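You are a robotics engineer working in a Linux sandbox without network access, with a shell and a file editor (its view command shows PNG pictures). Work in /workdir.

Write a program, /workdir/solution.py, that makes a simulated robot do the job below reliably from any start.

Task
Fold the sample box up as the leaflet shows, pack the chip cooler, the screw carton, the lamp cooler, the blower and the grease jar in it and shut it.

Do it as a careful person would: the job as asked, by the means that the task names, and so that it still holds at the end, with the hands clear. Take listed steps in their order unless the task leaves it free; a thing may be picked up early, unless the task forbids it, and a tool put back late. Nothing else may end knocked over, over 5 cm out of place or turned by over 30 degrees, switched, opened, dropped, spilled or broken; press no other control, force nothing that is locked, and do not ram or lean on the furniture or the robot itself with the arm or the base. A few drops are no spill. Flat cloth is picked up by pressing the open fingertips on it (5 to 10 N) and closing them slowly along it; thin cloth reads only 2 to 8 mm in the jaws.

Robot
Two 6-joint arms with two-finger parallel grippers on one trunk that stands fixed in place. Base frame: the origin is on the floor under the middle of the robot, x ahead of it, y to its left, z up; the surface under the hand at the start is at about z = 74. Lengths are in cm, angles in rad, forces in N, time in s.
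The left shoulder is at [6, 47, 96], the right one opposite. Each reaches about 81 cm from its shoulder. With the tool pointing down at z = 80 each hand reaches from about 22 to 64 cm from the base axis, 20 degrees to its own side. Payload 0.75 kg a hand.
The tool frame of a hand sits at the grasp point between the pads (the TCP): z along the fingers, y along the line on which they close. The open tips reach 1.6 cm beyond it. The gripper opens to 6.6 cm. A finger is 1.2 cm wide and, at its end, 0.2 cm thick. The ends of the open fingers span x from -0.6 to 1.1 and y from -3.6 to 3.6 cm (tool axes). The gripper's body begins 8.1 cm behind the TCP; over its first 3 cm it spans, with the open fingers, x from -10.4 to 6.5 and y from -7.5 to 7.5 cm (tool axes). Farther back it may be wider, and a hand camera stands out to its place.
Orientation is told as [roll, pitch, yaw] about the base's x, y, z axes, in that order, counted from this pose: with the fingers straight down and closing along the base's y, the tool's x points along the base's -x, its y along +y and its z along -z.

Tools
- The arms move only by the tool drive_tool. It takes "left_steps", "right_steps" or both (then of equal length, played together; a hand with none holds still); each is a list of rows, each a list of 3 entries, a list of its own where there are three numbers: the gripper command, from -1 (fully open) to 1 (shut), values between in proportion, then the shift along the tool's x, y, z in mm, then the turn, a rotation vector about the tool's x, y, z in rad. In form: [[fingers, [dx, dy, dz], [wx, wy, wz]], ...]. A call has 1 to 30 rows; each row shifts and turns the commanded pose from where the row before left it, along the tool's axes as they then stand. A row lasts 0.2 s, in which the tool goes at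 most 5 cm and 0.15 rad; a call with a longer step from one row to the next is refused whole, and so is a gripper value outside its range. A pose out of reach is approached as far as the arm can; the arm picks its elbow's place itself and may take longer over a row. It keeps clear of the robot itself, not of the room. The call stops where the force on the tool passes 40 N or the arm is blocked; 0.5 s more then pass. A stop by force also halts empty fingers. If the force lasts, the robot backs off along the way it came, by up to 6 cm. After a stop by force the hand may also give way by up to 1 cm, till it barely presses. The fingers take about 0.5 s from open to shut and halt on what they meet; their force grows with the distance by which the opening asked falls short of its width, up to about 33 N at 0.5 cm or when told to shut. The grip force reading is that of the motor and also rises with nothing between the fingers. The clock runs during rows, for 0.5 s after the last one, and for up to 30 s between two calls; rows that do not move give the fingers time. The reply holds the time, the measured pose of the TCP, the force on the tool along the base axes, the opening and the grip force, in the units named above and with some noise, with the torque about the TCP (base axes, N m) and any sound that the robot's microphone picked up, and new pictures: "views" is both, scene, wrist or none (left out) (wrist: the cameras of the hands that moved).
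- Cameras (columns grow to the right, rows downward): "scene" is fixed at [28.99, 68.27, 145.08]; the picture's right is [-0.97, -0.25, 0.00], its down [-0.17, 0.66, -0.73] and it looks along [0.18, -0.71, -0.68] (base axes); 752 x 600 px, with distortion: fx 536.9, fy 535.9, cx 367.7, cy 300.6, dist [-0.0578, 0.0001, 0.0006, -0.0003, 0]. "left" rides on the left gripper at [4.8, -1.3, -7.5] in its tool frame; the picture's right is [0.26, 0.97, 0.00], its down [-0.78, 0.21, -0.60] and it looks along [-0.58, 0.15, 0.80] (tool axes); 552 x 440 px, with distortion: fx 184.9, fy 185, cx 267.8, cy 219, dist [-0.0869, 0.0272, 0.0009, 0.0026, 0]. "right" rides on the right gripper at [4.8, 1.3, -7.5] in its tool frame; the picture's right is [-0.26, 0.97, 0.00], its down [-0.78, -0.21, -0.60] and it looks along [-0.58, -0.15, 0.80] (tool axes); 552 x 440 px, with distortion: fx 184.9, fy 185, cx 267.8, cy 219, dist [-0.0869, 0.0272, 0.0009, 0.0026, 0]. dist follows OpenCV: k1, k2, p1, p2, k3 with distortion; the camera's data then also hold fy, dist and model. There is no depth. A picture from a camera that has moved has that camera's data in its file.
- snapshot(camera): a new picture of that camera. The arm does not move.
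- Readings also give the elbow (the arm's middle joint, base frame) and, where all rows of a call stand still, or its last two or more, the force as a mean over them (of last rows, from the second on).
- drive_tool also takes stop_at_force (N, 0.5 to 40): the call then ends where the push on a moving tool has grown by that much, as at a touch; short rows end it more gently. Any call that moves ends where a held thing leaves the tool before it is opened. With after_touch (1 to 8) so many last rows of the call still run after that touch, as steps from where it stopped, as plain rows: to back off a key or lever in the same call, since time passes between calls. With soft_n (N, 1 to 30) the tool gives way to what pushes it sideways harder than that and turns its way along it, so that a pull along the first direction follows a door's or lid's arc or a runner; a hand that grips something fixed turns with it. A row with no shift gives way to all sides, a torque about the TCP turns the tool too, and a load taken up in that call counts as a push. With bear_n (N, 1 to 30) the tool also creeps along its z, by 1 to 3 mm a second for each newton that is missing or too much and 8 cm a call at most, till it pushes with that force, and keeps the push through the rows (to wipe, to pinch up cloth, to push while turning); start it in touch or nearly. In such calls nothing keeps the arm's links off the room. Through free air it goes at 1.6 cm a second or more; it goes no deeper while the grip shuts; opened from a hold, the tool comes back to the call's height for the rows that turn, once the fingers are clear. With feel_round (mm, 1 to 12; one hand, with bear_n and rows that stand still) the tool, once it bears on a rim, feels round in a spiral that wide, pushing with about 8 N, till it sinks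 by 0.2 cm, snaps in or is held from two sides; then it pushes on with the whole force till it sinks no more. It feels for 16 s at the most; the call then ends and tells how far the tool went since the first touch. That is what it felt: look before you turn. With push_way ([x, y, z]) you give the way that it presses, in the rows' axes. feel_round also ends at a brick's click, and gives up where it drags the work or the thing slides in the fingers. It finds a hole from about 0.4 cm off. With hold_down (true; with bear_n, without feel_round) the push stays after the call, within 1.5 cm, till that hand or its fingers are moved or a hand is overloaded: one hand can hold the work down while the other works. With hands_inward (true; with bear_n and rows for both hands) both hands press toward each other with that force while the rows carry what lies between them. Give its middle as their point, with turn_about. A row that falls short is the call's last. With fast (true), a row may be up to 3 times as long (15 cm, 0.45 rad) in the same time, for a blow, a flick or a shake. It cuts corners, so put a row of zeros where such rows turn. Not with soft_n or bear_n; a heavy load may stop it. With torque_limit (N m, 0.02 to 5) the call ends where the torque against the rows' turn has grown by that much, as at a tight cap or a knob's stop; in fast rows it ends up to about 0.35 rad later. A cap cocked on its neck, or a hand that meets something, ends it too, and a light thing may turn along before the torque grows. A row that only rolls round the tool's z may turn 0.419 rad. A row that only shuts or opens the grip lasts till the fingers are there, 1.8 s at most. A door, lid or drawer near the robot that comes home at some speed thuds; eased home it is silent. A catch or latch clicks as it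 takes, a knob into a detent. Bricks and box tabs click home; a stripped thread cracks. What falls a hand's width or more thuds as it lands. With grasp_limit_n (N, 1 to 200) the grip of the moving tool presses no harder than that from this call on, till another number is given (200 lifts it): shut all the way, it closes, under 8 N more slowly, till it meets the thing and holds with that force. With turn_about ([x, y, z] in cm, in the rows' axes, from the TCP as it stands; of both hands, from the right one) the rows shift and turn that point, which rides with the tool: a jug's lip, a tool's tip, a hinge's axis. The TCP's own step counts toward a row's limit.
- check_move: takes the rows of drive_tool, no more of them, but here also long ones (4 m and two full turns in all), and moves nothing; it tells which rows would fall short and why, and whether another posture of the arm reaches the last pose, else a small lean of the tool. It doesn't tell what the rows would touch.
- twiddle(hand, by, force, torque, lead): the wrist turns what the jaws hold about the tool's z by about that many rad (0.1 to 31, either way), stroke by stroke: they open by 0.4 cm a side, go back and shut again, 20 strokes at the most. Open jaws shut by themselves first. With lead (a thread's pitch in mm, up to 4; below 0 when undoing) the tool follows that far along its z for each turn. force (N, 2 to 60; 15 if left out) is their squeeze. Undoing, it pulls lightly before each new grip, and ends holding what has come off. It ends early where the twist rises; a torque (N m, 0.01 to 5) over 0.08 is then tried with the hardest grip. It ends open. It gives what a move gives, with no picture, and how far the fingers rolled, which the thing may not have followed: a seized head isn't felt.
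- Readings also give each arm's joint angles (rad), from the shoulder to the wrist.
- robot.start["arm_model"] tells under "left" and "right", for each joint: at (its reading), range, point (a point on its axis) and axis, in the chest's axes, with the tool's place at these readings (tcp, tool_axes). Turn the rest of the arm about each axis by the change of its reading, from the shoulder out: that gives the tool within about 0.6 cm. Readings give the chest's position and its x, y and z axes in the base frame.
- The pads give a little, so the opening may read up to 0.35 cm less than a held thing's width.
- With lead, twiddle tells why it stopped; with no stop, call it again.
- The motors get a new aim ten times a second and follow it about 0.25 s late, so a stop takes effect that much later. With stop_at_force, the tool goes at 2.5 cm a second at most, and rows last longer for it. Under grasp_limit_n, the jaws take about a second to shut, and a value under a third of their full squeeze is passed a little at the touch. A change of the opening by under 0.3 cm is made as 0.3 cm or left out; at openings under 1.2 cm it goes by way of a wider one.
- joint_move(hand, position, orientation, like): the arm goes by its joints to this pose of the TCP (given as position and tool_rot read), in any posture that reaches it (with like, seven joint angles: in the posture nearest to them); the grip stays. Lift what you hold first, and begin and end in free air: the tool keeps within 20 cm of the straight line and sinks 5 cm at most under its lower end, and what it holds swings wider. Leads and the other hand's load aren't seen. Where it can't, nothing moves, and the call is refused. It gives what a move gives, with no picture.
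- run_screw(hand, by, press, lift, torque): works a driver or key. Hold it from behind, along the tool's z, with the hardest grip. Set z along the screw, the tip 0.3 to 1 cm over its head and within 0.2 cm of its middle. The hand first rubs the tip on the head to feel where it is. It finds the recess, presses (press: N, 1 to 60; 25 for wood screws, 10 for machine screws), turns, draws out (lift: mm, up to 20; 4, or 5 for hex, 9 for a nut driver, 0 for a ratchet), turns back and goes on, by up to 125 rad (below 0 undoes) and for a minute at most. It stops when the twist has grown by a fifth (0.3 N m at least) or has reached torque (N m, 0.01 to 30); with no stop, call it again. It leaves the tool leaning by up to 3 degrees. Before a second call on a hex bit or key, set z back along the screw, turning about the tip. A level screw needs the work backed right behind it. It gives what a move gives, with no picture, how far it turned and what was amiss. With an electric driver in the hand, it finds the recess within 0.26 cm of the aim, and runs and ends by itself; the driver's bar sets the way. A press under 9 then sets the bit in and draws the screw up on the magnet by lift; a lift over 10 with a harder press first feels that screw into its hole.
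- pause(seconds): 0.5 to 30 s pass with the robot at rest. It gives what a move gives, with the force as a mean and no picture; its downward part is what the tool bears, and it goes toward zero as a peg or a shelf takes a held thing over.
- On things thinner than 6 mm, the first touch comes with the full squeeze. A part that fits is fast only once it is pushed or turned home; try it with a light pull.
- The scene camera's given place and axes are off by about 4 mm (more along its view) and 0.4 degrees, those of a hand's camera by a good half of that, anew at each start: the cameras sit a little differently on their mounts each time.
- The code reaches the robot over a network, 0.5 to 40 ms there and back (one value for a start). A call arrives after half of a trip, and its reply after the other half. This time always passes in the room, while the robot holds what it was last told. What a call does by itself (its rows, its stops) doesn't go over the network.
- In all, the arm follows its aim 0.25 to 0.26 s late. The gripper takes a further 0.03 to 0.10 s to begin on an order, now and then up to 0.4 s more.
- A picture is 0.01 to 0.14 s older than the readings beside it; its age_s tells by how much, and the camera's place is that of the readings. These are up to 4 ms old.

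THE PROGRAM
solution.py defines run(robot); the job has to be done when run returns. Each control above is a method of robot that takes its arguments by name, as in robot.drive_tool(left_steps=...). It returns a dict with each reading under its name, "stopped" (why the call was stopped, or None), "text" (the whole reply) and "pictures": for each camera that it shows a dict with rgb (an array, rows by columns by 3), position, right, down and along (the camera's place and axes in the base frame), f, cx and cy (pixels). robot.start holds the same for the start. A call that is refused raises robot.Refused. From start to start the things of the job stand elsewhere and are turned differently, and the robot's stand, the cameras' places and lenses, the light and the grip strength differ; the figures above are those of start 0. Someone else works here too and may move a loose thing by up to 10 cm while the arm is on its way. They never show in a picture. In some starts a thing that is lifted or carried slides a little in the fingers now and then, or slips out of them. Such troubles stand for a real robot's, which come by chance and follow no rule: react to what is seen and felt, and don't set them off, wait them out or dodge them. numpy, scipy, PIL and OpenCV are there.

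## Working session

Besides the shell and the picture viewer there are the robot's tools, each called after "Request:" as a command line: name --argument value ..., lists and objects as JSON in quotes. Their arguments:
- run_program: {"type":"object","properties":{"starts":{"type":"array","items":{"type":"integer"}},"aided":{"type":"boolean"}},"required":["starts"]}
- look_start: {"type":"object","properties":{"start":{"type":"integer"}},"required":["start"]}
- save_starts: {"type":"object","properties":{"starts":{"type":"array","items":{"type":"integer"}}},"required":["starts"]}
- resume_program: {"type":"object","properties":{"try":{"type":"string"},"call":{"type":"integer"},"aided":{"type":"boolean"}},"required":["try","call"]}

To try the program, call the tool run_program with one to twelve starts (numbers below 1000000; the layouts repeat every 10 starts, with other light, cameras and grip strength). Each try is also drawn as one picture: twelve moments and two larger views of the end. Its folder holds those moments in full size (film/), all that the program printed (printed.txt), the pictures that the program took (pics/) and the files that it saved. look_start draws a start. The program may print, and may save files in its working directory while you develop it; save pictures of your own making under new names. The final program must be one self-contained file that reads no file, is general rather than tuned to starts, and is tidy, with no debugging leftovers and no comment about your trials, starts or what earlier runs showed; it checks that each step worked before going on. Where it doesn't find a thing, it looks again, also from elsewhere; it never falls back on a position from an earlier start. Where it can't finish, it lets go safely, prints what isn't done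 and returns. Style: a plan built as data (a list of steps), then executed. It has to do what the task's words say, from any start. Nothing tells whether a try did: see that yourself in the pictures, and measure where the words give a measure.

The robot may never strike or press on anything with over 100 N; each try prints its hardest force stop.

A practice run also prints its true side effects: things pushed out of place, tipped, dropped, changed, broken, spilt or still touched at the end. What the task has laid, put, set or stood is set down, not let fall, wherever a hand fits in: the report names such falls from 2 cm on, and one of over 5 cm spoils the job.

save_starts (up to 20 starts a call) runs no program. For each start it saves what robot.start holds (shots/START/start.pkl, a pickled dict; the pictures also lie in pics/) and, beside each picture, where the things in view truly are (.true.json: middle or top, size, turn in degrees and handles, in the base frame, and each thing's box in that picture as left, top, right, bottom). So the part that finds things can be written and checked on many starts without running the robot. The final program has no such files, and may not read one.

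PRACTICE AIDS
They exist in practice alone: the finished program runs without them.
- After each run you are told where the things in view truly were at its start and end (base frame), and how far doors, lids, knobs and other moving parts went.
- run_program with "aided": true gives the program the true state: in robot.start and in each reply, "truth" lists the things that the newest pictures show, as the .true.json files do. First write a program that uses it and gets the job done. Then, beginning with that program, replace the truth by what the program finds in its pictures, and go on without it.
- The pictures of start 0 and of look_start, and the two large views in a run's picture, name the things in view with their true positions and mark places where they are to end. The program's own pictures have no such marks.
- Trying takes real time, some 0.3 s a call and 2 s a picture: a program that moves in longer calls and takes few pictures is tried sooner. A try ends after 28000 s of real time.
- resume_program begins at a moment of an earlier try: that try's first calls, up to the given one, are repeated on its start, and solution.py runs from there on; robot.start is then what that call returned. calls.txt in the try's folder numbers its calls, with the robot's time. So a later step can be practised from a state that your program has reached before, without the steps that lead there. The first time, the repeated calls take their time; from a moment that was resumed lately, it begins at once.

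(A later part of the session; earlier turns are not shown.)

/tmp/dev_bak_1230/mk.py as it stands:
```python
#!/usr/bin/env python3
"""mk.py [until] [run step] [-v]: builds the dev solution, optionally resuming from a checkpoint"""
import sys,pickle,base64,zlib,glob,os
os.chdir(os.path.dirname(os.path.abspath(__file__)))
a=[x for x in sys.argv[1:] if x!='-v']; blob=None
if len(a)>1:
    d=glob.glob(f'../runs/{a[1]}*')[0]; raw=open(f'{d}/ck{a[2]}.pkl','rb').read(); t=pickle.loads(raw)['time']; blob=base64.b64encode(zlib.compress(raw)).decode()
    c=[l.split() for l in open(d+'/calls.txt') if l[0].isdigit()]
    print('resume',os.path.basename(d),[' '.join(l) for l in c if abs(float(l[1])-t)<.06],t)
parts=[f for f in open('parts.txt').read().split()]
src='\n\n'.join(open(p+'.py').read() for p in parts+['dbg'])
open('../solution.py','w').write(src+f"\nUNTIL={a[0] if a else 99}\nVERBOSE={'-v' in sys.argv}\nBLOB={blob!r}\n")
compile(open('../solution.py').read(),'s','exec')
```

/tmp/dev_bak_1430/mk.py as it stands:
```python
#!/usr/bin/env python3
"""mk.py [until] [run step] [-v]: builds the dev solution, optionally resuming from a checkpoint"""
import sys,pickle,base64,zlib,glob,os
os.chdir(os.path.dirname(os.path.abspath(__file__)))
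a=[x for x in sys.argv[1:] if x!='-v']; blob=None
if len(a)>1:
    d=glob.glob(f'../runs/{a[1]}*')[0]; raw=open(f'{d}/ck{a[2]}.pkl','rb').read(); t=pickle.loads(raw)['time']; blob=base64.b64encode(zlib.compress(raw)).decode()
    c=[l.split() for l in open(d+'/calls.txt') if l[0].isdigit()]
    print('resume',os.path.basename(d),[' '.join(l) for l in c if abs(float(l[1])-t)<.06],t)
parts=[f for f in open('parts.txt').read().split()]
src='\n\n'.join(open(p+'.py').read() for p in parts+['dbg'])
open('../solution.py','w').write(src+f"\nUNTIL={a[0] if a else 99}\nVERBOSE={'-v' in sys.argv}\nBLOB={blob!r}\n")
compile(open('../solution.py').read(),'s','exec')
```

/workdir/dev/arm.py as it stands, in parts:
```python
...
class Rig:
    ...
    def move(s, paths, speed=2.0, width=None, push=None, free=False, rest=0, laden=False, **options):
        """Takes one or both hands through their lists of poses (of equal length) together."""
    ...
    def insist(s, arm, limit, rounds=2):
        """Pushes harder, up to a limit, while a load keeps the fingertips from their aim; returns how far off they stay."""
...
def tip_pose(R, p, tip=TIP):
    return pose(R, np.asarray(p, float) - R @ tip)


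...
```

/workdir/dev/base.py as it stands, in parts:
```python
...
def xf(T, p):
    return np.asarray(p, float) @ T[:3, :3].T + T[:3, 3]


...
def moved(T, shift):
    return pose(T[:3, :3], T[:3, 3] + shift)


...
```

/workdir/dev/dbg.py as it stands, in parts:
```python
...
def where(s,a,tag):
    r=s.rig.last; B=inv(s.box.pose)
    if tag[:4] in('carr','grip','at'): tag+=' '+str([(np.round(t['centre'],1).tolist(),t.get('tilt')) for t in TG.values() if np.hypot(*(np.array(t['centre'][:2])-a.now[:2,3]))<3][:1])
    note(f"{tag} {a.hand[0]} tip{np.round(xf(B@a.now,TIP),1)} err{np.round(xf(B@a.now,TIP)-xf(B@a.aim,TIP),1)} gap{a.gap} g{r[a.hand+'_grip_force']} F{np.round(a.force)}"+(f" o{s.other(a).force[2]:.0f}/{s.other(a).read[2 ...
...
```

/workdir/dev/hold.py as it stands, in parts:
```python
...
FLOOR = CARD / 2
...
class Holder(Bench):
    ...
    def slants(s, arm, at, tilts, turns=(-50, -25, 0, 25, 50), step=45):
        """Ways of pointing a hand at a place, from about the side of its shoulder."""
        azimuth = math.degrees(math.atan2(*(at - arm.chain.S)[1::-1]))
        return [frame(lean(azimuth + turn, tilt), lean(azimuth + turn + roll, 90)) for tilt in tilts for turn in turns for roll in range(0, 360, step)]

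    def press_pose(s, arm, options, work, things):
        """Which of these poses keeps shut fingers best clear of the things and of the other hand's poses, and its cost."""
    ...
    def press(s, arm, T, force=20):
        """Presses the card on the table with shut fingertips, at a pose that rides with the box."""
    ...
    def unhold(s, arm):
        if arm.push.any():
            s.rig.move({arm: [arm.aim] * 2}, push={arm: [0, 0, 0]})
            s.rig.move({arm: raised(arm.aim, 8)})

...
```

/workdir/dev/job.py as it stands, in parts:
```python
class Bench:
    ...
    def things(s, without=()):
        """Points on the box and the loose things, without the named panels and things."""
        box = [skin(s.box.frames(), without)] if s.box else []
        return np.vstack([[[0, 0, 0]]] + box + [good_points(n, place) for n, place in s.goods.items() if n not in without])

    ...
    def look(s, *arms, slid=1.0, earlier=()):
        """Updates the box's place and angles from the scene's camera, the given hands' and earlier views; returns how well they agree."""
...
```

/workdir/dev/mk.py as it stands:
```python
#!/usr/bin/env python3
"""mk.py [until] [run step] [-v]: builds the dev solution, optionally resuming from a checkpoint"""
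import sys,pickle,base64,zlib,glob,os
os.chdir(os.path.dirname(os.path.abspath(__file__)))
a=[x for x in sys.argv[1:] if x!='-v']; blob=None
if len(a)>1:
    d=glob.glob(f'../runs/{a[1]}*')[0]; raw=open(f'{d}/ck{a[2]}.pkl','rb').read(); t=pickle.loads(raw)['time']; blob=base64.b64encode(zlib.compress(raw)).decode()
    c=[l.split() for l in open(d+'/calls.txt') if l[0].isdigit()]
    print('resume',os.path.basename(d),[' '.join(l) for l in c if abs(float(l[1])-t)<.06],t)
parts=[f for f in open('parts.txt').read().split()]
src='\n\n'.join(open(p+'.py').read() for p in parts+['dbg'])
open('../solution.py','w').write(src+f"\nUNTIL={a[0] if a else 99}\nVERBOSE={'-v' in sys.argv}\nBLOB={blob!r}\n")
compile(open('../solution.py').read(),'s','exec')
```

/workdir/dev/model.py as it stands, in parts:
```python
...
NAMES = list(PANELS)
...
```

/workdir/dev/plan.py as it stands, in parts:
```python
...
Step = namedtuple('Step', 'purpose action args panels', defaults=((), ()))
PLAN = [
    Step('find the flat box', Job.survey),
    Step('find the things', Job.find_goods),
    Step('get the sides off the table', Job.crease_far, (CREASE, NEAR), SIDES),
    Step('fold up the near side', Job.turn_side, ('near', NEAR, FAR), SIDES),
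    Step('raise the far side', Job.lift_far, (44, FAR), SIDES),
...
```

Request:
run_program --starts '[30,31,32,33,34,35,36,37,38,39]' --aided true

```text
start 30: the program ran to its end; ended at 1051 s after 584 calls; force stops 0; side effects: none; picture: runs/110_start30/film.png
truly, at the start (base frame, cm): sample box middle [41.3, 3.5, 74.1], turned 4.0 degrees; chip cooler middle [34.8, -24.4, 75.2], turned -83.0 degrees; sample box inside top [41.3, 3.7, 74.3], turned 4.0 degrees; screw carton middle [39.9, -33.1, 75.1], turned -101.0 degrees; lamp cooler middle [47.6, -24.3, 75.2], turned -84.0 degrees; blower middle [55.8, -20.5, 75.0], turned -103.0 degrees; grease jar middle [53.2, -37.1, 75.4], turned -64.0 degrees; sample box left side middle [28.6, 2.6, 74.1], turned to 0.0 degrees (shut 90.0, open 0.0); sample box left front ear middle [29.4, -8.6, 74.1], turned to -0.0 degrees (shut 90.0, open 0.0); sample box left back ear middle [27.9, 13.8, 74.1], turned to 0.0 degrees (shut 90.0, open 0.0); sample box front wall middle [42.1, -7.7, 74.1], turned to -0.0 degrees (shut 90.0, open 0.0); sample box back wall middle [40.6, 14.7, 74.1], turned to -0.0 degrees (shut 90.0, open 0.0); sample box wall top middle [42.3, -10.6, 74.1], turned to -0.0 degrees (shut 90.0, open 0.0); sample box inner wall middle [42.5, -13.4, 74.1], turned to -0.0 degrees (shut 90.0, open 0.0); sample box left lid wing middle [28.2, 24.9, 74.1], turned to 0.0 degrees (shut 90.0, open 0.0); sample box right side middle [54.0, 4.4, 74.1], turned to 0.0 degrees (shut 90.0, open 0.0)
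truly, at the end (base frame, cm): sample box middle [41.6, -2.9, 74.1], turned 1.0 degrees; sample box inside top [41.6, -2.7, 74.3], turned 1.0 degrees; sample box wall top middle [41.7, -11.2, 79.3], turned to 80.7 degrees (shut 90.0, open 0.0); sample box front wall middle [41.7, -11.6, 76.7], turned to 89.5 degrees (shut 90.0, open 0.0); sample box inner wall middle [41.7, -10.9, 76.9], turned to 98.4 degrees (shut 90.0, open 0.0); sample box back wall middle [41.4, 5.9, 76.7], turned to 87.7 degrees (shut 90.0, open 0.0)
truly, parts that move: sample box left side turns from 90 (shut) to 0 (open) degrees: 0 at the start, 0 to 141.1 on the way, 89.6 at the end; sample box left front ear turns from 90 (shut) to 0 (open) degrees: -0 at the start, -10.5 to 167 on the way, 89.6 at the end; sample box left back ear turns from 90 (shut) to 0 (open) degrees: 0 at the start, -10.7 to 165.7 on the way, 90 at the end; sample box front wall turns from 90 (shut) to 0 (open) degrees: -0 at the start, -0 to 90.6 on the way, 89.5 at the end; sample box back wall turns from 90 (shut) to 0 (open) degrees: -0 at the start, -1.7 to 90.5 on the way, 87.7 at the end; sample box wall top turns from 90 (shut) to 0 (open) degrees: -0 at the start, -0 to 82 on the way, 80.7 at the end; sample box inner wall turns from 90 (shut) to 0 (open) degrees: -0 at the start, -0 to 124.6 on the way, 98.4 at the end; sample box left lid wing turns from 90 (shut) to 0 (open) degrees: 0 at the start, 0 to 158.3 on the way, 93.9 at the end

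start 31: the program ran to its end; ended at 898 s after 482 calls; force stops 0; side effects: none; picture: runs/110_start31/film.png
truly, at the start (base frame, cm): sample box middle [42.0, 3.9, 74.1], turned 13.0 degrees; chip cooler middle [36.5, -21.9, 75.2], turned -65.0 degrees; sample box inside top [42.0, 4.0, 74.3], turned 13.0 degrees; screw carton middle [42.6, -34.2, 75.1], turned -107.0 degrees; lamp cooler middle [46.3, -25.4, 75.2], turned -98.0 degrees; blower middle [60.3, -19.6, 75.0], turned -125.0 degrees; grease jar middle [57.0, -35.9, 75.4], turned -105.0 degrees; sample box left side middle [29.6, 1.0, 74.1], turned to 0.0 degrees (shut 90.0, open 0.0); sample box left back ear middle [27.1, 11.9, 74.1], turned to 0.0 degrees (shut 90.0, open 0.0); sample box left front ear middle [32.1, -9.9, 74.1], turned to -0.0 degrees (shut 90.0, open 0.0); sample box back wall middle [39.5, 14.8, 74.1], turned to -0.0 degrees (shut 90.0, open 0.0); sample box front wall middle [44.5, -7.1, 74.1], turned to -0.0 degrees (shut 90.0, open 0.0); sample box wall top middle [45.2, -9.9, 74.1], turned to -0.0 degrees (shut 90.0, open 0.0); sample box inner wall middle [45.8, -12.6, 74.1], turned to -0.0 degrees (shut 90.0, open 0.0); sample box left lid wing middle [25.6, 23.0, 74.1], turned to 0.0 degrees (shut 90.0, open 0.0); sample box lid middle [37.1, 25.3, 74.1], turned to -0.0 degrees (shut 90.0, open 0.0)
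truly, at the end (base frame, cm): sample box middle [41.5, -2.0, 74.1], turned 0.0 degrees; sample box inside top [41.5, -1.8, 74.3], turned 0.0 degrees; sample box wall top middle [41.5, -10.4, 79.3], turned to 84.9 degrees (shut 90.0, open 0.0); sample box front wall middle [41.5, -10.7, 76.7], turned to 89.5 degrees (shut 90.0, open 0.0); sample box inner wall middle [41.5, -10.0, 76.8], turned to 94.3 degrees (shut 90.0, open 0.0); sample box back wall middle [41.6, 6.7, 76.7], turned to 89.8 degrees (shut 90.0, open 0.0)
truly, parts that move: sample box left side turns from 90 (shut) to 0 (open) degrees: 0 at the start, 0 to 138.5 on the way, 89.5 at the end; sample box left back ear turns from 90 (shut) to 0 (open) degrees: 0 at the start, -6 to 165.6 on the way, 90.1 at the end; sample box left front ear turns from 90 (shut) to 0 (open) degrees: -0 at the start, -5.9 to 168.2 on the way, 89.6 at the end; sample box back wall turns from 90 (shut) to 0 (open) degrees: -0 at the start, -1.6 to 90.5 on the way, 89.8 at the end; sample box front wall turns from 90 (shut) to 0 (open) degrees: -0 at the start, -0 to 90.6 on the way, 89.5 at the end; sample box wall top turns from 90 (shut) to 0 (open) degrees: -0 at the start, -0 to 86.8 on the way, 84.9 at the end; sample box inner wall turns from 90 (shut) to 0 (open) degrees: -0 at the start, -0 to 125.9 on the way, 94.3 at the end; sample box left lid wing turns from 90 (shut) to 0 (open) degrees: 0 at the start, 0 to 158.6 on the way, 93.1 at the end

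start 32: the program ran to its end; ended at 968 s after 525 calls; force stops 0; side effects: none; picture: runs/110_start32/film.png
truly, at the start (base frame, cm): sample box middle [45.5, 3.9, 74.1], turned 0.0 degrees; chip cooler middle [34.9, -27.6, 75.2], turned -71.0 degrees; sample box inside top [45.5, 4.0, 74.3], turned 0.0 degrees; screw carton middle [46.1, -31.2, 75.1], turned -122.0 degrees; lamp cooler middle [48.9, -22.2, 75.2], turned -76.0 degrees; blower middle [59.6, -18.5, 75.0], turned -126.0 degrees; grease jar middle [57.7, -33.8, 75.4], turned -109.0 degrees; sample box left side middle [32.8, 3.9, 74.1], turned to 0.0 degrees (shut 90.0, open 0.0); sample box left front ear middle [32.8, -7.4, 74.1], turned to -0.0 degrees (shut 90.0, open 0.0); sample box left back ear middle [32.9, 15.1, 74.1], turned to 0.0 degrees (shut 90.0, open 0.0); sample box front wall middle [45.5, -7.4, 74.1], turned to -0.0 degrees (shut 90.0, open 0.0); sample box back wall middle [45.6, 15.1, 74.1], turned to -0.0 degrees (shut 90.0, open 0.0); sample box wall top middle [45.5, -10.3, 74.1], turned to -0.0 degrees (shut 90.0, open 0.0); sample box inner wall middle [45.5, -13.1, 74.1], turned to -0.0 degrees (shut 90.0, open 0.0); sample box left lid wing middle [33.9, 26.1, 74.1], turned to 0.0 degrees (shut 90.0, open 0.0); sample box right side middle [58.2, 3.8, 74.1], turned to 0.0 degrees (shut 90.0, open 0.0)
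truly, at the end (base frame, cm): sample box middle [40.7, -2.0, 74.1], turned 2.0 degrees; sample box inside top [40.7, -1.8, 74.3], turned 2.0 degrees; sample box wall top middle [40.9, -10.3, 79.3], turned to 78.5 degrees (shut 90.0, open 0.0); sample box front wall middle [40.9, -10.7, 76.7], turned to 89.6 degrees (shut 90.0, open 0.0); sample box inner wall middle [40.9, -9.9, 76.9], turned to 100.6 degrees (shut 90.0, open 0.0); sample box back wall middle [40.4, 6.7, 76.7], turned to 89.2 degrees (shut 90.0, open 0.0)
truly, parts that move: sample box left side turns from 90 (shut) to 0 (open) degrees: 0 at the start, 0 to 140.7 on the way, 89.5 at the end; sample box left front ear turns from 90 (shut) to 0 (open) degrees: -0 at the start, -9.7 to 166.6 on the way, 89.6 at the end; sample box left back ear turns from 90 (shut) to 0 (open) degrees: 0 at the start, -9.9 to 165.7 on the way, 90 at the end; sample box front wall turns from 90 (shut) to 0 (open) degrees: -0 at the start, -0 to 90.6 on the way, 89.6 at the end; sample box back wall turns from 90 (shut) to 0 (open) degrees: -0 at the start, -1.7 to 90.5 on the way, 89.2 at the end; sample box wall top turns from 90 (shut) to 0 (open) degrees: -0 at the start, -0 to 79.9 on the way, 78.5 at the end; sample box inner wall turns from 90 (shut) to 0 (open) degrees: -0 at the start, -0 to 126.1 on the way, 100.6 at the end; sample box left lid wing turns from 90 (shut) to 0 (open) degrees: 0 at the start, 0 to 157.9 on the way, 94.1 at the end

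start 33: the program ran to its end; ended at 911 s after 492 calls; force stops 0; side effects: none; picture: runs/110_start33/film.png
truly, at the start (base frame, cm): sample box middle [43.2, 5.6, 74.1], turned 6.0 degrees; chip cooler middle [33.5, -22.9, 75.2], turned -62.0 degrees; sample box inside top [43.2, 5.8, 74.3], turned 6.0 degrees; screw carton middle [35.7, -34.8, 75.1], turned -73.0 degrees; lamp cooler middle [47.2, -22.1, 75.2], turned -85.0 degrees; blower middle [55.6, -20.0, 75.0], turned -75.0 degrees; grease jar middle [54.6, -37.5, 75.4], turned -120.0 degrees; sample box left side middle [30.6, 4.4, 74.1], turned to 0.0 degrees (shut 90.0, open 0.0); sample box left front ear middle [31.7, -6.8, 74.1], turned to -0.0 degrees (shut 90.0, open 0.0); sample box front wall middle [44.3, -5.6, 74.1], turned to -0.0 degrees (shut 90.0, open 0.0); sample box wall top middle [44.6, -8.5, 74.1], turned to -0.0 degrees (shut 90.0, open 0.0); sample box inner wall middle [44.9, -11.3, 74.1], turned to -0.0 degrees (shut 90.0, open 0.0); sample box left back ear middle [29.5, 15.5, 74.1], turned to 0.0 degrees (shut 90.0, open 0.0); sample box back wall middle [42.1, 16.8, 74.1], turned to -0.0 degrees (shut 90.0, open 0.0); sample box right side middle [55.9, 6.8, 74.1], turned to 0.0 degrees (shut 90.0, open 0.0); sample box right front ear middle [57.0, -4.4, 74.1], turned to -0.0 degrees (shut 90.0, open 0.0)
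truly, at the end (base frame, cm): sample box middle [40.6, -1.4, 74.1], turned 1.0 degrees; sample box inside top [40.6, -1.3, 74.3], turned 1.0 degrees; sample box wall top middle [40.8, -9.8, 79.3], turned to 84.9 degrees (shut 90.0, open 0.0); sample box front wall middle [40.8, -10.1, 76.7], turned to 89.5 degrees (shut 90.0, open 0.0); sample box inner wall middle [40.8, -9.4, 76.8], turned to 94.3 degrees (shut 90.0, open 0.0); sample box back wall middle [40.4, 7.3, 76.7], turned to 88.7 degrees (shut 90.0, open 0.0)
truly, parts that move: sample box left side turns from 90 (shut) to 0 (open) degrees: 0 at the start, 0 to 139.9 on the way, 89.6 at the end; sample box left front ear turns from 90 (shut) to 0 (open) degrees: -0 at the start, -8 to 168.7 on the way, 89.6 at the end; sample box front wall turns from 90 (shut) to 0 (open) degrees: -0 at the start, -0 to 90.6 on the way, 89.5 at the end; sample box wall top turns from 90 (shut) to 0 (open) degrees: -0 at the start, -0 to 86.6 on the way, 84.9 at the end; sample box inner wall turns from 90 (shut) to 0 (open) degrees: -0 at the start, -0 to 126.4 on the way, 94.3 at the end; sample box left back ear turns from 90 (shut) to 0 (open) degrees: 0 at the start, -8.2 to 165 on the way, 90 at the end; sample box back wall turns from 90 (shut) to 0 (open) degrees: -0 at the start, -1.8 to 90.5 on the way, 88.7 at the end; sample box right side turns from 90 (shut) to 0 (open) degrees: 0 at the start, 0 to 141.6 on the way, 89.6 at the end

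start 34: the program ran to its end; ended at 949 s after 515 calls; force stops 0; side effects: none; picture: runs/110_start34/film.png
truly, at the start (base frame, cm): sample box middle [41.3, 7.0, 74.1], turned -9.0 degrees; chip cooler middle [37.5, -23.6, 75.2], turned -95.0 degrees; sample box inside top [41.3, 7.2, 74.3], turned -9.0 degrees; screw carton middle [36.5, -35.3, 75.1], turned -85.0 degrees; lamp cooler middle [48.1, -20.3, 75.2], turned -67.0 degrees; blower middle [55.9, -26.2, 75.0], turned -68.0 degrees; grease jar middle [48.8, -33.4, 75.4], turned -93.0 degrees; sample box front wall middle [39.6, -4.1, 74.1], turned to -0.0 degrees (shut 90.0, open 0.0); sample box wall top middle [39.1, -7.0, 74.1], turned to -0.0 degrees (shut 90.0, open 0.0); sample box left front ear middle [27.0, -2.2, 74.1], turned to -0.0 degrees (shut 90.0, open 0.0); sample box inner wall middle [38.7, -9.8, 74.1], turned to -0.0 degrees (shut 90.0, open 0.0); sample box left side middle [28.7, 8.9, 74.1], turned to 0.0 degrees (shut 90.0, open 0.0); sample box right front ear middle [52.1, -6.1, 74.1], turned to -0.0 degrees (shut 90.0, open 0.0); sample box right side middle [53.9, 5.0, 74.1], turned to 0.0 degrees (shut 90.0, open 0.0); sample box back wall middle [43.0, 18.1, 74.1], turned to -0.0 degrees (shut 90.0, open 0.0); sample box left back ear middle [30.5, 20.0, 74.1], turned to 0.0 degrees (shut 90.0, open 0.0)
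truly, at the end (base frame, cm): sample box middle [40.6, -2.3, 74.1], turned 0.0 degrees; sample box inside top [40.6, -2.1, 74.3], turned 0.0 degrees; sample box wall top middle [40.6, -10.7, 79.3], turned to 80.4 degrees (shut 90.0, open 0.0); sample box front wall middle [40.6, -11.0, 76.7], turned to 89.5 degrees (shut 90.0, open 0.0); sample box inner wall middle [40.6, -10.3, 76.9], turned to 98.7 degrees (shut 90.0, open 0.0); sample box back wall middle [40.5, 6.4, 76.7], turned to 90.0 degrees (shut 90.0, open 0.0)
truly, parts that move: sample box front wall turns from 90 (shut) to 0 (open) degrees: -0 at the start, -0 to 90.6 on the way, 89.5 at the end; sample box wall top turns from 90 (shut) to 0 (open) degrees: -0 at the start, -0 to 82 on the way, 80.4 at the end; sample box left front ear turns from 90 (shut) to 0 (open) degrees: -0 at the start, -9.9 to 168 on the way, 89.6 at the end; sample box inner wall turns from 90 (shut) to 0 (open) degrees: -0 at the start, -0 to 125.7 on the way, 98.7 at the end; sample box left side turns from 90 (shut) to 0 (open) degrees: 0 at the start, 0 to 140.8 on the way, 89.5 at the end; sample box right front ear turns from 90 (shut) to 0 (open) degrees: -0 at the start, -4.8 to 167.5 on the way, 89.6 at the end; sample box right side turns from 90 (shut) to 0 (open) degrees: 0 at the start, 0 to 137.8 on the way, 89.5 at the end; sample box back wall turns from 90 (shut) to 0 (open) degrees: -0 at the start, -1.5 to 90.5 on the way, 90 at the end

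start 35: the program ran to its end; ended at 1044 s after 576 calls; force stops 1, the hardest at 40 N; side effects: none; picture: runs/110_start35/film.png
truly, at the start (base frame, cm): sample box middle [44.3, 5.5, 74.1], turned -1.0 degrees; chip cooler middle [40.8, -25.3, 75.2], turned -91.0 degrees; sample box inside top [44.3, 5.7, 74.3], turned -1.0 degrees; screw carton middle [49.3, -33.8, 75.1], turned -88.0 degrees; lamp cooler middle [49.5, -19.9, 75.2], turned -71.0 degrees; blower middle [60.0, -19.5, 75.0], turned -92.0 degrees; grease jar middle [48.3, -26.9, 75.4], turned -87.0 degrees; sample box left side middle [31.6, 5.6, 74.1], turned to 0.0 degrees (shut 90.0, open 0.0); sample box left front ear middle [31.5, -5.6, 74.1], turned to -0.0 degrees (shut 90.0, open 0.0); sample box left back ear middle [31.8, 16.8, 74.1], turned to 0.0 degrees (shut 90.0, open 0.0); sample box front wall middle [44.2, -5.7, 74.1], turned to -0.0 degrees (shut 90.0, open 0.0); sample box wall top middle [44.2, -8.6, 74.1], turned to -0.0 degrees (shut 90.0, open 0.0); sample box back wall middle [44.5, 16.7, 74.1], turned to -0.0 degrees (shut 90.0, open 0.0); sample box inner wall middle [44.1, -11.5, 74.1], turned to -0.0 degrees (shut 90.0, open 0.0); sample box left lid wing middle [32.9, 27.9, 74.1], turned to 0.0 degrees (shut 90.0, open 0.0); sample box right side middle [57.0, 5.3, 74.1], turned to 0.0 degrees (shut 90.0, open 0.0)
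truly, at the end (base frame, cm): sample box middle [40.7, -2.6, 74.1], turned 0.0 degrees; sample box inside top [40.7, -2.5, 74.3], turned 0.0 degrees; sample box wall top middle [40.7, -11.0, 79.3], turned to 79.4 degrees (shut 90.0, open 0.0); sample box front wall middle [40.7, -11.3, 76.7], turned to 89.5 degrees (shut 90.0, open 0.0); sample box inner wall middle [40.7, -10.6, 76.9], turned to 99.7 degrees (shut 90.0, open 0.0); sample box back wall middle [40.7, 6.0, 76.7], turned to 90.0 degrees (shut 90.0, open 0.0)
truly, parts that move: sample box left side turns from 90 (shut) to 0 (open) degrees: 0 at the start, 0 to 139 on the way, 89.5 at the end; sample box left front ear turns from 90 (shut) to 0 (open) degrees: -0 at the start, -6.7 to 90 on the way, 89.6 at the end; sample box left back ear turns from 90 (shut) to 0 (open) degrees: 0 at the start, -6.8 to 168.9 on the way, 90.1 at the end; sample box front wall turns from 90 (shut) to 0 (open) degrees: -0 at the start, -0 to 90.6 on the way, 89.5 at the end; sample box wall top turns from 90 (shut) to 0 (open) degrees: -0 at the start, -0 to 80.9 on the way, 79.4 at the end; sample box back wall turns from 90 (shut) to 0 (open) degrees: -0 at the start, -1.3 to 90.5 on the way, 90 at the end; sample box inner wall turns from 90 (shut) to 0 (open) degrees: -0 at the start, -0 to 125.4 on the way, 99.7 at the end; sample box left lid wing turns from 90 (shut) to 0 (open) degrees: 0 at the start, 0 to 157.1 on the way, 91.1 at the end

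start 36: the program ran to its end; ended at 932 s after 514 calls; force stops 0; side effects: none; picture: runs/110_start36/film.png
truly, at the start (base frame, cm): sample box middle [46.0, 6.7, 74.1], turned -11.0 degrees; chip cooler middle [38.1, -25.0, 75.2], turned -96.0 degrees; sample box inside top [46.1, 6.9, 74.3], turned -11.0 degrees; screw carton middle [50.5, -34.7, 75.1], turned -117.0 degrees; lamp cooler middle [48.2, -24.3, 75.2], turned -84.0 degrees; blower middle [61.3, -17.0, 75.0], turned -97.0 degrees; grease jar middle [57.6, -36.2, 75.4], turned -120.0 degrees; sample box left side middle [33.6, 9.2, 74.1], turned to 0.0 degrees (shut 90.0, open 0.0); sample box left front ear middle [31.4, -1.8, 74.1], turned to -0.0 degrees (shut 90.0, open 0.0); sample box front wall middle [43.8, -4.3, 74.1], turned to -0.0 degrees (shut 90.0, open 0.0); sample box wall top middle [43.3, -7.1, 74.1], turned to -0.0 degrees (shut 90.0, open 0.0); sample box left back ear middle [35.8, 20.2, 74.1], turned to 0.0 degrees (shut 90.0, open 0.0); sample box inner wall middle [42.7, -9.9, 74.1], turned to -0.0 degrees (shut 90.0, open 0.0); sample box back wall middle [48.3, 17.7, 74.1], turned to -0.0 degrees (shut 90.0, open 0.0); sample box right side middle [58.5, 4.2, 74.1], turned to 0.0 degrees (shut 90.0, open 0.0); sample box right front ear middle [56.3, -6.8, 74.1], turned to -0.0 degrees (shut 90.0, open 0.0)
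truly, at the end (base frame, cm): sample box middle [41.2, -1.8, 74.1], turned 1.0 degrees; sample box inside top [41.2, -1.6, 74.3], turned 1.0 degrees; sample box wall top middle [41.3, -10.1, 79.3], turned to 82.8 degrees (shut 90.0, open 0.0); sample box front wall middle [41.3, -10.4, 76.7], turned to 89.5 degrees (shut 90.0, open 0.0); sample box inner wall middle [41.3, -9.7, 76.8], turned to 96.3 degrees (shut 90.0, open 0.0); sample box back wall middle [41.1, 6.9, 76.7], turned to 89.7 degrees (shut 90.0, open 0.0)
truly, parts that move: sample box left side turns from 90 (shut) to 0 (open) degrees: 0 at the start, 0 to 141 on the way, 89.6 at the end; sample box left front ear turns from 90 (shut) to 0 (open) degrees: -0 at the start, -10.4 to 90.4 on the way, 89.6 at the end; sample box front wall turns from 90 (shut) to 0 (open) degrees: -0 at the start, -0 to 90.6 on the way, 89.5 at the end; sample box wall top turns from 90 (shut) to 0 (open) degrees: -0 at the start, -0 to 84.4 on the way, 82.8 at the end; sample box left back ear turns from 90 (shut) to 0 (open) degrees: 0 at the start, -10.6 to 165.2 on the way, 89.6 at the end; sample box inner wall turns from 90 (shut) to 0 (open) degrees: -0 at the start, -0 to 124.4 on the way, 96.3 at the end; sample box back wall turns from 90 (shut) to 0 (open) degrees: -0 at the start, -1.7 to 90.5 on the way, 89.7 at the end; sample box right side turns from 90 (shut) to 0 (open) degrees: 0 at the start, 0 to 143 on the way, 89.5 at the end

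start 37: the program ran to its end; ended at 943 s after 517 calls; force stops 0; side effects: none; picture: runs/110_start37/film.png
truly, at the start (base frame, cm): sample box middle [47.7, 5.3, 74.1], turned -3.0 degrees; chip cooler middle [38.0, -20.7, 75.2], turned -107.0 degrees; sample box inside top [47.7, 5.5, 74.3], turned -3.0 degrees; screw carton middle [40.5, -32.7, 75.1], turned -101.0 degrees; lamp cooler middle [49.4, -21.7, 75.2], turned -74.0 degrees; blower middle [57.9, -20.9, 75.0], turned -125.0 degrees; grease jar middle [64.0, -30.4, 75.4], turned -112.0 degrees; sample box left side middle [35.0, 6.0, 74.1], turned to 0.0 degrees (shut 90.0, open 0.0); sample box left back ear middle [35.6, 17.2, 74.1], turned to 0.0 degrees (shut 90.0, open 0.0); sample box left front ear middle [34.4, -5.2, 74.1], turned to -0.0 degrees (shut 90.0, open 0.0); sample box back wall middle [48.3, 16.5, 74.1], turned to -0.0 degrees (shut 90.0, open 0.0); sample box front wall middle [47.1, -5.9, 74.1], turned to -0.0 degrees (shut 90.0, open 0.0); sample box left lid wing middle [37.3, 28.2, 74.1], turned to 0.0 degrees (shut 90.0, open 0.0); sample box wall top middle [46.9, -8.8, 74.1], turned to -0.0 degrees (shut 90.0, open 0.0); sample box inner wall middle [46.8, -11.6, 74.1], turned to -0.0 degrees (shut 90.0, open 0.0); sample box lid middle [48.9, 27.2, 74.1], turned to 0.0 degrees (shut 90.0, open 0.0)
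truly, at the end (base frame, cm): sample box middle [41.0, -1.8, 74.1], turned 1.0 degrees; sample box inside top [41.0, -1.7, 74.3], turned 1.0 degrees; sample box wall top middle [41.1, -10.2, 79.3], turned to 85.1 degrees (shut 90.0, open 0.0); sample box front wall middle [41.1, -10.5, 76.7], turned to 89.5 degrees (shut 90.0, open 0.0); sample box inner wall middle [41.1, -9.8, 76.8], turned to 94.1 degrees (shut 90.0, open 0.0); sample box back wall middle [40.9, 6.9, 76.7], turned to 89.6 degrees (shut 90.0, open 0.0)
truly, parts that move: sample box left side turns from 90 (shut) to 0 (open) degrees: 0 at the start, 0 to 141.3 on the way, 89.6 at the end; sample box left back ear turns from 90 (shut) to 0 (open) degrees: 0 at the start, -11.1 to 166.8 on the way, 90 at the end; sample box left front ear turns from 90 (shut) to 0 (open) degrees: -0 at the start, -10.9 to 166.3 on the way, 89.6 at the end; sample box back wall turns from 90 (shut) to 0 (open) degrees: -0 at the start, -1.8 to 90.5 on the way, 89.6 at the end; sample box front wall turns from 90 (shut) to 0 (open) degrees: -0 at the start, -0 to 90.6 on the way, 89.5 at the end; sample box left lid wing turns from 90 (shut) to 0 (open) degrees: 0 at the start, 0 to 155.6 on the way, 92.2 at the end; sample box wall top turns from 90 (shut) to 0 (open) degrees: -0 at the start, -0 to 86.7 on the way, 85.1 at the end; sample box inner wall turns from 90 (shut) to 0 (open) degrees: -0 at the start, -0 to 125 on the way, 94.1 at the end

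start 38: the program ran to its end; ended at 913 s after 499 calls; force stops 0; side effects: none; picture: runs/110_start38/film.png
truly, at the start (base frame, cm): sample box middle [43.1, 4.1, 74.1], turned -23.0 degrees; chip cooler middle [35.2, -19.4, 75.2], turned -79.0 degrees; sample box inside top [43.1, 4.2, 74.3], turned -23.0 degrees; screw carton middle [37.5, -32.5, 75.1], turned -84.0 degrees; lamp cooler middle [45.8, -23.9, 75.2], turned -129.0 degrees; blower middle [62.5, -19.5, 75.0], turned -63.0 degrees; grease jar middle [51.0, -33.5, 75.4], turned -76.0 degrees; sample box left side middle [31.4, 9.0, 74.1], turned to 0.0 degrees (shut 90.0, open 0.0); sample box left front ear middle [27.0, -1.3, 74.1], turned to -0.0 degrees (shut 90.0, open 0.0); sample box front wall middle [38.7, -6.3, 74.1], turned to -0.0 degrees (shut 90.0, open 0.0); sample box wall top middle [37.6, -8.9, 74.1], turned to -0.0 degrees (shut 90.0, open 0.0); sample box left back ear middle [35.7, 19.3, 74.1], turned to 0.0 degrees (shut 90.0, open 0.0); sample box back wall middle [47.5, 14.4, 74.1], turned to -0.0 degrees (shut 90.0, open 0.0); sample box inner wall middle [36.5, -11.5, 74.1], turned to -0.0 degrees (shut 90.0, open 0.0); sample box right side middle [54.8, -0.9, 74.1], turned to 0.0 degrees (shut 90.0, open 0.0); sample box right front ear middle [50.4, -11.2, 74.1], turned to -0.0 degrees (shut 90.0, open 0.0)
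truly, at the end (base frame, cm): sample box middle [41.2, -1.5, 74.1], turned 2.0 degrees; sample box inside top [41.2, -1.4, 74.3], turned 2.0 degrees; sample box wall top middle [41.4, -9.9, 79.3], turned to 82.8 degrees (shut 90.0, open 0.0); sample box left front ear middle [34.2, -10.1, 76.7], turned to 89.6 degrees (shut 90.0, open 0.0); sample box front wall middle [41.4, -10.2, 76.7], turned to 89.5 degrees (shut 90.0, open 0.0); sample box inner wall middle [41.4, -9.5, 76.8], turned to 96.3 degrees (shut 90.0, open 0.0); sample box back wall middle [41.0, 7.2, 76.7], turned to 87.9 degrees (shut 90.0, open 0.0)
truly, parts that move: sample box left side turns from 90 (shut) to 0 (open) degrees: 0 at the start, 0 to 141.1 on the way, 89.6 at the end; sample box left front ear turns from 90 (shut) to 0 (open) degrees: -0 at the start, -10.6 to 169.7 on the way, 89.6 at the end; sample box front wall turns from 90 (shut) to 0 (open) degrees: -0 at the start, -0 to 90.6 on the way, 89.5 at the end; sample box wall top turns from 90 (shut) to 0 (open) degrees: -0 at the start, -0 to 84.3 on the way, 82.8 at the end; sample box left back ear turns from 90 (shut) to 0 (open) degrees: 0 at the start, -10.8 to 168.6 on the way, 89.6 at the end; sample box back wall turns from 90 (shut) to 0 (open) degrees: -0 at the start, -1.7 to 90.3 on the way, 87.9 at the end; sample box inner wall turns from 90 (shut) to 0 (open) degrees: -0 at the start, -0 to 126 on the way, 96.3 at the end; sample box right side turns from 90 (shut) to 0 (open) degrees: 0 at the start, 0 to 142 on the way, 89.6 at the end

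start 39: the program ran to its end; ended at 952 s after 503 calls; force stops 0; side effects: none; picture: runs/110_start39/film.png
truly, at the start (base frame, cm): sample box middle [42.6, 2.2, 74.1], turned -15.0 degrees; chip cooler middle [37.8, -20.7, 75.2], turned -95.0 degrees; sample box inside top [42.7, 2.4, 74.3], turned -15.0 degrees; screw carton middle [33.6, -32.4, 75.1], turned -96.0 degrees; lamp cooler middle [48.7, -23.3, 75.2], turned -96.0 degrees; blower middle [58.6, -18.1, 75.0], turned -102.0 degrees; grease jar middle [48.9, -35.5, 75.4], turned -87.0 degrees; sample box left side middle [30.3, 5.5, 74.1], turned to 0.0 degrees (shut 90.0, open 0.0); sample box left back ear middle [33.3, 16.3, 74.1], turned to 0.0 degrees (shut 90.0, open 0.0); sample box left front ear middle [27.4, -5.3, 74.1], turned to -0.0 degrees (shut 90.0, open 0.0); sample box back wall middle [45.6, 13.0, 74.1], turned to -0.0 degrees (shut 90.0, open 0.0); sample box front wall middle [39.7, -8.6, 74.1], turned to -0.0 degrees (shut 90.0, open 0.0); sample box wall top middle [38.9, -11.4, 74.1], turned to -0.0 degrees (shut 90.0, open 0.0); sample box inner wall middle [38.2, -14.2, 74.1], turned to -0.0 degrees (shut 90.0, open 0.0); sample box right side middle [54.9, -1.1, 74.1], turned to 0.0 degrees (shut 90.0, open 0.0); sample box left lid wing middle [37.2, 26.7, 74.1], turned to 0.0 degrees (shut 90.0, open 0.0)
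truly, at the end (base frame, cm): sample box middle [41.1, -1.6, 74.1], turned 0.0 degrees; sample box inside top [41.1, -1.4, 74.3], turned 0.0 degrees; sample box wall top middle [41.2, -10.0, 79.3], turned to 77.8 degrees (shut 90.0, open 0.0); sample box front wall middle [41.2, -10.3, 76.7], turned to 89.6 degrees (shut 90.0, open 0.0); sample box inner wall middle [41.2, -9.6, 76.9], turned to 101.2 degrees (shut 90.0, open 0.0); sample box back wall middle [41.1, 7.1, 76.7], turned to 89.9 degrees (shut 90.0, open 0.0)
truly, parts that move: sample box left side turns from 90 (shut) to 0 (open) degrees: 0 at the start, 0 to 140.9 on the way, 89.5 at the end; sample box left back ear turns from 90 (shut) to 0 (open) degrees: 0 at the start, -10.3 to 165.7 on the way, 90 at the end; sample box left front ear turns from 90 (shut) to 0 (open) degrees: -0 at the start, -10.1 to 166.5 on the way, 89.6 at the end; sample box back wall turns from 90 (shut) to 0 (open) degrees: -0 at the start, -1.7 to 90.5 on the way, 89.9 at the end; sample box front wall turns from 90 (shut) to 0 (open) degrees: -0 at the start, -0 to 90.6 on the way, 89.6 at the end; sample box wall top turns from 90 (shut) to 0 (open) degrees: -0 at the start, -0 to 79.4 on the way, 77.8 at the end; sample box inner wall turns from 90 (shut) to 0 (open) degrees: -0 at the start, -0 to 124.8 on the way, 101.2 at the end; sample box right side turns from 90 (shut) to 0 (open) degrees: 0 at the start, 0 to 142.5 on the way, 89.5 at the end
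```

```bash
cd /workdir/dev; ./sm 110
```

```text
start30 16:38 21:122## | K88 L95 nW94 fW94 T85 in 5 
start31  | K90 L92 nW93 fW90 T88 in 5 
start32 2:79 11:96 16:30> | K89 L93 nW94 fW93 T87 in 5 
start33  | K89 L94 nW94 fW94 T86 in 5 
start34 21:31 | K90 L92 nW96 fW91 T88 in 5 
start35 2:130!# 16:80> | K90 L92 nW91 fW94 T88 in 5 
start36 2:78 | K90 L93 nW94 fW95 T88 in 5 
start37 2:81 16:44~ | K90 L93 nW92 fW94 T87 in 5 
start38 2:80 | K88 L94 nW94 fW93 T85 in 5 
start39 2:83 | K90 L92 nW94 fW94 T88 in 5 
```

```bash
cd /workdir/dev; W=170 ./nn 110_start30 21 22 | cut -c1-150; echo; W=150 ./nn 110_start34 21 22 | head -5; echo; W=130 ./nn 110_start35 2 3 | grep -v look | head -14; awk '$2>126 && $2<140' ../runs/110_start35/calls.txt | tr '\n' ';'; echo;  W=150 ./nn 110_start35 16 17 | cut -c1-130
```

```text
841 == 21 check_packed
844 look#47 53 0.83 x10 [40.9 -3.2 1.5] K20 L14 nW96 fW95 T63 | d[-0.5 -1.1 -0.5] K21 L16 nW94 fW94 T59
844 grip screw carton 26.7
852 at [([36.0, 1.8, 75.4], 0)] r tip[-5.1 5.8 1.1] err[0.3 0.3 0.4] gap5.54 g0.1 F[-8. -16. 7.] K21 L16 nW94 fW94 T59 [41.4 -2.1 2.] 
855 gripped 3.6 [([36.0, 1.8, 75.4], 0)] r tip[-5.4 5.9 0.7] err[-0. 0.4 0.] gap3.5 g8.2 F[-11. -17. 2.] K21 L16 nW94 fW94 T59 [41.4 -2.1 2.] 
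857 carry [([36.0, 1.5, 82.8], 0)] r tip[-5.4 5.7 8.1] err[-0. 0.2 -0.] gap3.5 g7.9 F[-2. -4. -8.] K21 L16 nW94 fW94 T59 [41.4 -2.1 2.] 
861 carry [([35.2, 0.6, 82.7], 0)] r tip[-5. 3.9 8.] err[-0.1 -0. -0.1] gap3.5 g8.3 F[-10. -19. -1.] K21 L16 nW94 fW94 T59 [41.4 -2.1 2.] 
863 carry [([35.1, 0.5, 76.3], 0)] r tip[-5.1 3.8 1.5] err[-0.3 -0.1 -0.1] gap3.5 g8.0 F[1. 2. 4.] K21 L16 nW94 fW94 T59 [41.4 -2.1 2.] 
864 carry [([34.9, 0.5, 75.4], 0)] r tip[-5.3 3.8 0.7] err[-0.4 -0.1 0.1] gap3.5 g7.8 F[-6. -10. 8.] K21 L16 nW94 fW94 T59 [41.4 -2.1 2.] 
875 look#48 50 0.82 x10 [41.1 -3.7 1.6] K19 L14 nW95 fW95 T64 | d[-0.3 -1.6 -0.4] K21 L16 nW94 fW94 T59
875 SETBACK there is no room for the screw carton
900 look49 344 0.86 K20 L16 nW95 fW94 T61 | d[-0.5 -0.1 -0.1] K21 L16 nW94 fW94 T59
900 look50 346 0.87 K21 L16 nW95 fW94 T61 | d[-0.5 -0.1 -0.1] K21 L16 nW94 fW94 T59
900 look51 341 0.86 K20 L16 nW95 fW94 T61 | d[-0.5 -0.1 -0.1] K21 L16 nW94 fW94 T59
900 look52 341 0.87 K20 L16 nW96 fW94 T60 | d[-0.5 -0.1 -0.1] K21 L16 nW94 fW94 T59
906 look#53 50 0.74 x10 [40.9 -4.6 1.] K17 L14 nW96 fW94 T64 | d[-0.5 -2.5 -1.] K21 L16 nW94 fW94 T59
906 SETBACK there is no room for the screw carton
931 look54 331 0.86 K20 L16 nW96 fW93 T61 | d[-0.5 -0.1 0.1] K21 L16 nW94 fW94 T59
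931 look55 333 0.86 K20 L16 nW96 fW93 T61 | d[-0.5 -0.1 0.1] K21 L16 nW94 fW94 T59
931 look56 331 0.86 K20 L16 nW96 fW93 T61 | d[-0.5 -0.1 0.1] K21 L16 nW94 fW94 T59
931 look57 334 0.87 K20 L16 nW96 fW93 T60 | d[-0.5 -0.1 0.1] K21 L16 nW94 fW94 T59
937 look#58 48 0.83 x10 [41. -3.5 1.5] K18 L16 nW96 fW93 T62 | d[-0.4 -1.4 -0.5] K21 L16 nW94 fW94 T59
937 grip screw carton 41.2
949 at [([34.9, 0.6, 75.4], 0)] r tip[-6.1 4.3 1.1] err[0. 0.2 0.5] gap5.58 g0.2 F[-9. -14. 7.] K21 L16 nW94 fW94 T59 [41.4 -2.1 2.] 
951 gripped 3.6 [([34.9, 0.5, 75.4], 0)] r tip[-5.8 4.1 0.7] err[0.3 0. 0.1] gap3.5 g7.4 F[-6. -10. 4.] K21 L16 nW94 fW94 T59 [41.4 -2.1 2.] 
953 carry [([34.7, 0.4, 82.6], 1)] r tip[-6. 4. 7.9] err[0.1 -0.1 -0.3] gap3.5 g7.4 F[-0. -0. -7.] K21 L16 nW94 fW94 T59 [41.4 -2.1 2.] 
954 carry [([36.0, 0.1, 82.7], 1)] r tip[-4.8 3.7 8.] err[0.1 -0.2 -0.1] gap3.5 g7.8 F[-11. -20. -1.] K21 L16 nW94 fW94 T59 [41.4 -2.1 2.] 
956 carry [([36.1, -0.1, 76.1], 1)] r tip[-4.7 3.5 1.4] err[0.2 -0.4 -0.3] gap3.5 g7.8 F[0. 1. 5.] K21 L16 nW94 fW94 T59 [41.4 -2.1 2.] 
957 carry [([36.1, 0.0, 75.4], 0)] r tip[-4.6 3.6 0.7] err[0.3 -0.3 0.1] gap3.5 g8.0 F[-2. -4. 8.] K21 L16 nW94 fW94 T59 [41.4 -2.1 2.] 
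963 == 22 shut

826 == 21 check_packed
833 look#47 40 0.91 x10 [41. -2.2 -0.5] K17 L18 nW98 fW93 T61 | d[-0. 0.1 -0.5] K16 L20 nW96 fW91 T59
833 grip screw carton 8.7
844 at [([35.8, 2.1, 75.4], 0)] r tip[-5. 4.6 0.5] err[-0. -0.2 -0.2] gap5.6 g0.1 F[-10. -15. 5.] K16 L20 nW96 fW91 T59 [41. -2.3 0.] 
846 gripped 3.6 [([36.0, 2.1, 75.4], 0)] r tip[-5. 4.8 0.5] err[0. 0. -0.2] gap3.53 g7.1 F[-3. -4. 6.] K16 L20 nW96 fW91 T59 [41. -2.3 0.] 

102 == 2 crease_far (41, 9, -22)
102 stance (3, -1) 9.4 28.600000000000065
106 press right 4.3 tilt 37 gap 1.5
115 held r tip[11.5 -6.9 0.4] err[-0. 0.1 -0.] gap0.0 g16.7 F[6. 3. 19.] [44.3 5.5 -1.] 
120 STOP drive_tool row 7 (left hand): the force on the tool passed its limit a [-5. 8. 0.] [11. 8. 0.]
123 SETBACK a hand was stopped on its way
151 stance (4.5, -1) 9.7 28.600000000000065
157 press right 4.2 tilt 37 gap 1.5
166 held r tip[11.6 -7. 0.4] err[0. -0. 0.] gap0.0 g14.6 F[5. 2. 17.] [44.3 5.5 -1.] 
173 lifted l tip[-11.6 4.9 5.3] err[0. 0.4 -0.3] gap6.59 g0.4 F[-2. -8. -7.] o17/75.54 n3 f9 F2 K3 [44.5 5.5 -1.] 
175 wedged l tip[-11.5 5. 5.7] err[-0.5 0.5 -0.4] gap6.62 g0.0 F[-7. -8. -5.] o22/75.53 n5 f10 F2 K3 [44.5 5.5 -1.] 
176 scooped l tip[-9.2 4.7 10.1] err[-0.1 0.2 -0.1] gap6.59 g0.0 F[6. -12. -7.] o20/75.55 n9 [44.4 5.5 -1.] 
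179 pinch l tip[-10.3 4.6 10.2] err[-0.1 0.1 -0.2] gap0.0 g15.8 F[6. -11. -6.] o20/75.54 n9 [44.4 5.5 -1.] 
182 stance (6, -1) 8.5 28.600000000000065
70 126.2 s drive_tool;71 130.2 s drive_tool;72 131.5 s drive_tool;73 133.1 s drive_tool;74 137.3 s drive_tool;
768 == 16 pack chip cooler
773 look#50 57 0.84 x10 [41.3 -1.9 1.2] K27 L10 nW89 fW97 T64 | d[0.5 0.3 1.2] n90 f89 K21 L17 nW91 fW94 T59
773 grip chip cooler 1.3
781 at [([40.8, -25.3, 75.2], 0)] r tip[-0.2 -23.3 0.4] err[0. -0.1 0.] gap6.59 g0.0 F[1. 0. 4.] n90 f89 K21 L17 nW91 fW94 T59 [40
782 gripped 5.0 [([40.9, -25.3, 75.3], 0)] r tip[-0.2 -23.3 0.2] err[-0. -0.2 -0.1] gap4.96 g16.8 F[1. 0. 6.] n90 f89 K21 L17 nW91
784 carry [([40.9, -25.3, 82.8], 0)] r tip[-0.2 -23.2 7.8] err[0. -0.1 -0.] gap4.96 g16.4 F[-2. -1. -10.] n90 f89 K21 L17 nW91 fW9
788 carry [([35.7, -5.2, 83.0], 1)] r tip[-5. -2.9 8.] err[-0. -0.3 -0.1] gap4.96 g16.9 F[-9. -13. 1.] n90 f89 K21 L17 nW91 fW94 T
790 carry [([35.7, -5.0, 76.4], 1)] r tip[-5. -2.7 1.4] err[-0. -0.1 -0.3] gap4.96 g16.5 F[0. 0. 4.] n90 f89 K21 L17 nW91 fW94 T59
791 carry [([35.7, -5.0, 75.6], 0)] r tip[-5. -2.7 0.5] err[0. -0.1 0.] gap4.96 g15.7 F[4. 5. 6.] n90 f89 K21 L17 nW91 fW94 T59 [4
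796 look#51 46 0.82 x10 [41.3 -2. 1.] K27 L9 nW89 fW97 T64 | d[0.6 0.3 1.] n90 f89 K22 L17 nW91 fW94 T59
796 grip chip cooler 18.3
814 moved [36.09117851 -6.0221222 74.28 3.] [39.36204616 -13.95031658 74. 41.]
814 look#52 64 0.81 x10 [41.3 -2. 1.3] K27 L9 nW89 fW97 T64 | d[0.6 0.3 1.3] n90 f89 K22 L17 nW91 fW94 T59
814 grip chip cooler 13.8
825 at [([35.6, -5.1, 75.6], 1)] r tip[-4.9 -3.2 0.9] err[0.2 0. 0.3] gap6.55 g0.1 F[3. 3. 7.] K22 L17 nW91 fW94 T59 [40.7 -2.3 0.
826 gripped 5.0 [([35.8, -5.0, 75.6], 0)] r tip[-5. -3.3 0.6] err[0.1 -0.1 -0.1] gap4.96 g16.2 F[-5. -9. 5.] K22 L17 nW91 fW94 T59
828 carry [([35.9, -4.9, 83.1], 0)] r tip[-4.9 -3.1 8.1] err[0.1 0.1 -0.] gap4.96 g16.3 F[-1. -3. -9.] K22 L17 nW91 fW94 T59 [40.7
832 carry [([35.4, -4.9, 83.4], 0)] r tip[-4.8 -2.4 8.4] err[0.2 0.2 0.3] gap4.96 g15.9 F[7. 8. -6.] K22 L17 nW91 fW94 T59 [40.7 -
834 carry [([35.1, -5.2, 76.3], 1)] r tip[-5.1 -2.8 1.4] err[-0.1 -0.2 -0.3] gap4.96 g16.4 F[2. 2. 4.] K22 L17 nW91 fW94 T59 [40.7
835 carry [([35.0, -5.3, 75.6], 1)] r tip[-5.1 -2.8 0.6] err[-0.1 -0.2 0.1] gap4.96 g16.1 F[-3. -5. 10.] K22 L17 nW91 fW94 T59 [40
848 == 17 pack screw carton
```

```bash
cd /workdir/dev; cat > exp.py <<'E'
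def trial(s):
    a=s.left
    for force,dx in ((8,-2),(14,-2),(20,2)):
        opts=[tip_pose(R,p) for p in xf(s.box.pose,[[0,5,FLOOR]]) for R in s.slants(a,p,(10,22,34))]
        s.press(a,s.press_pose(a,opts,[s.right.aim],s.things(NAMES)),force)
        s.rig.move({a:moved(a.aim,[dx,0,0])},speed=0.5,rest=1); where(s,a,f'slid {force} {dx}')
        s.rig.insist(a,force+6); where(s,a,f'insist')
        s.unhold(a); s.look(a,slid=2.0)
PLAN[2:3]=[Step('b',trial)]
E
echo "$(cat parts.main) exp" > parts.txt; ./mk.py 3 110_start35 2; cp parts.main parts.txt; cat /tmp/a2.py
```

```text
resume 110_start35 ['52 102.2 s drive_tool'] 102.2
import sys; sys.path.insert(0,'/workdir/dev')
from off import *
def pic(run,name):
    p=json.load(open(f'{rundir(run)}/pics/{name}.json')); p['rgb']=np.array(Image.open(f'{rundir(run)}/pics/{name}.png').convert('RGB')); return View(p)
if __name__=='__main__':
  ims=[]
  for n in sys.argv[3:]:
    v=pic(sys.argv[1],n); print(n,[ (None if f[0] is None else np.round(f[0],1),round(f[1],2)) for f in [fit_good(v,GOODS[sys.argv[2]],c,lambda p:74) for c in patches(v,GOODS[sys.argv[2]].colour)]]); ims.append(v.rgb)
  sheet(ims,w=552)
```

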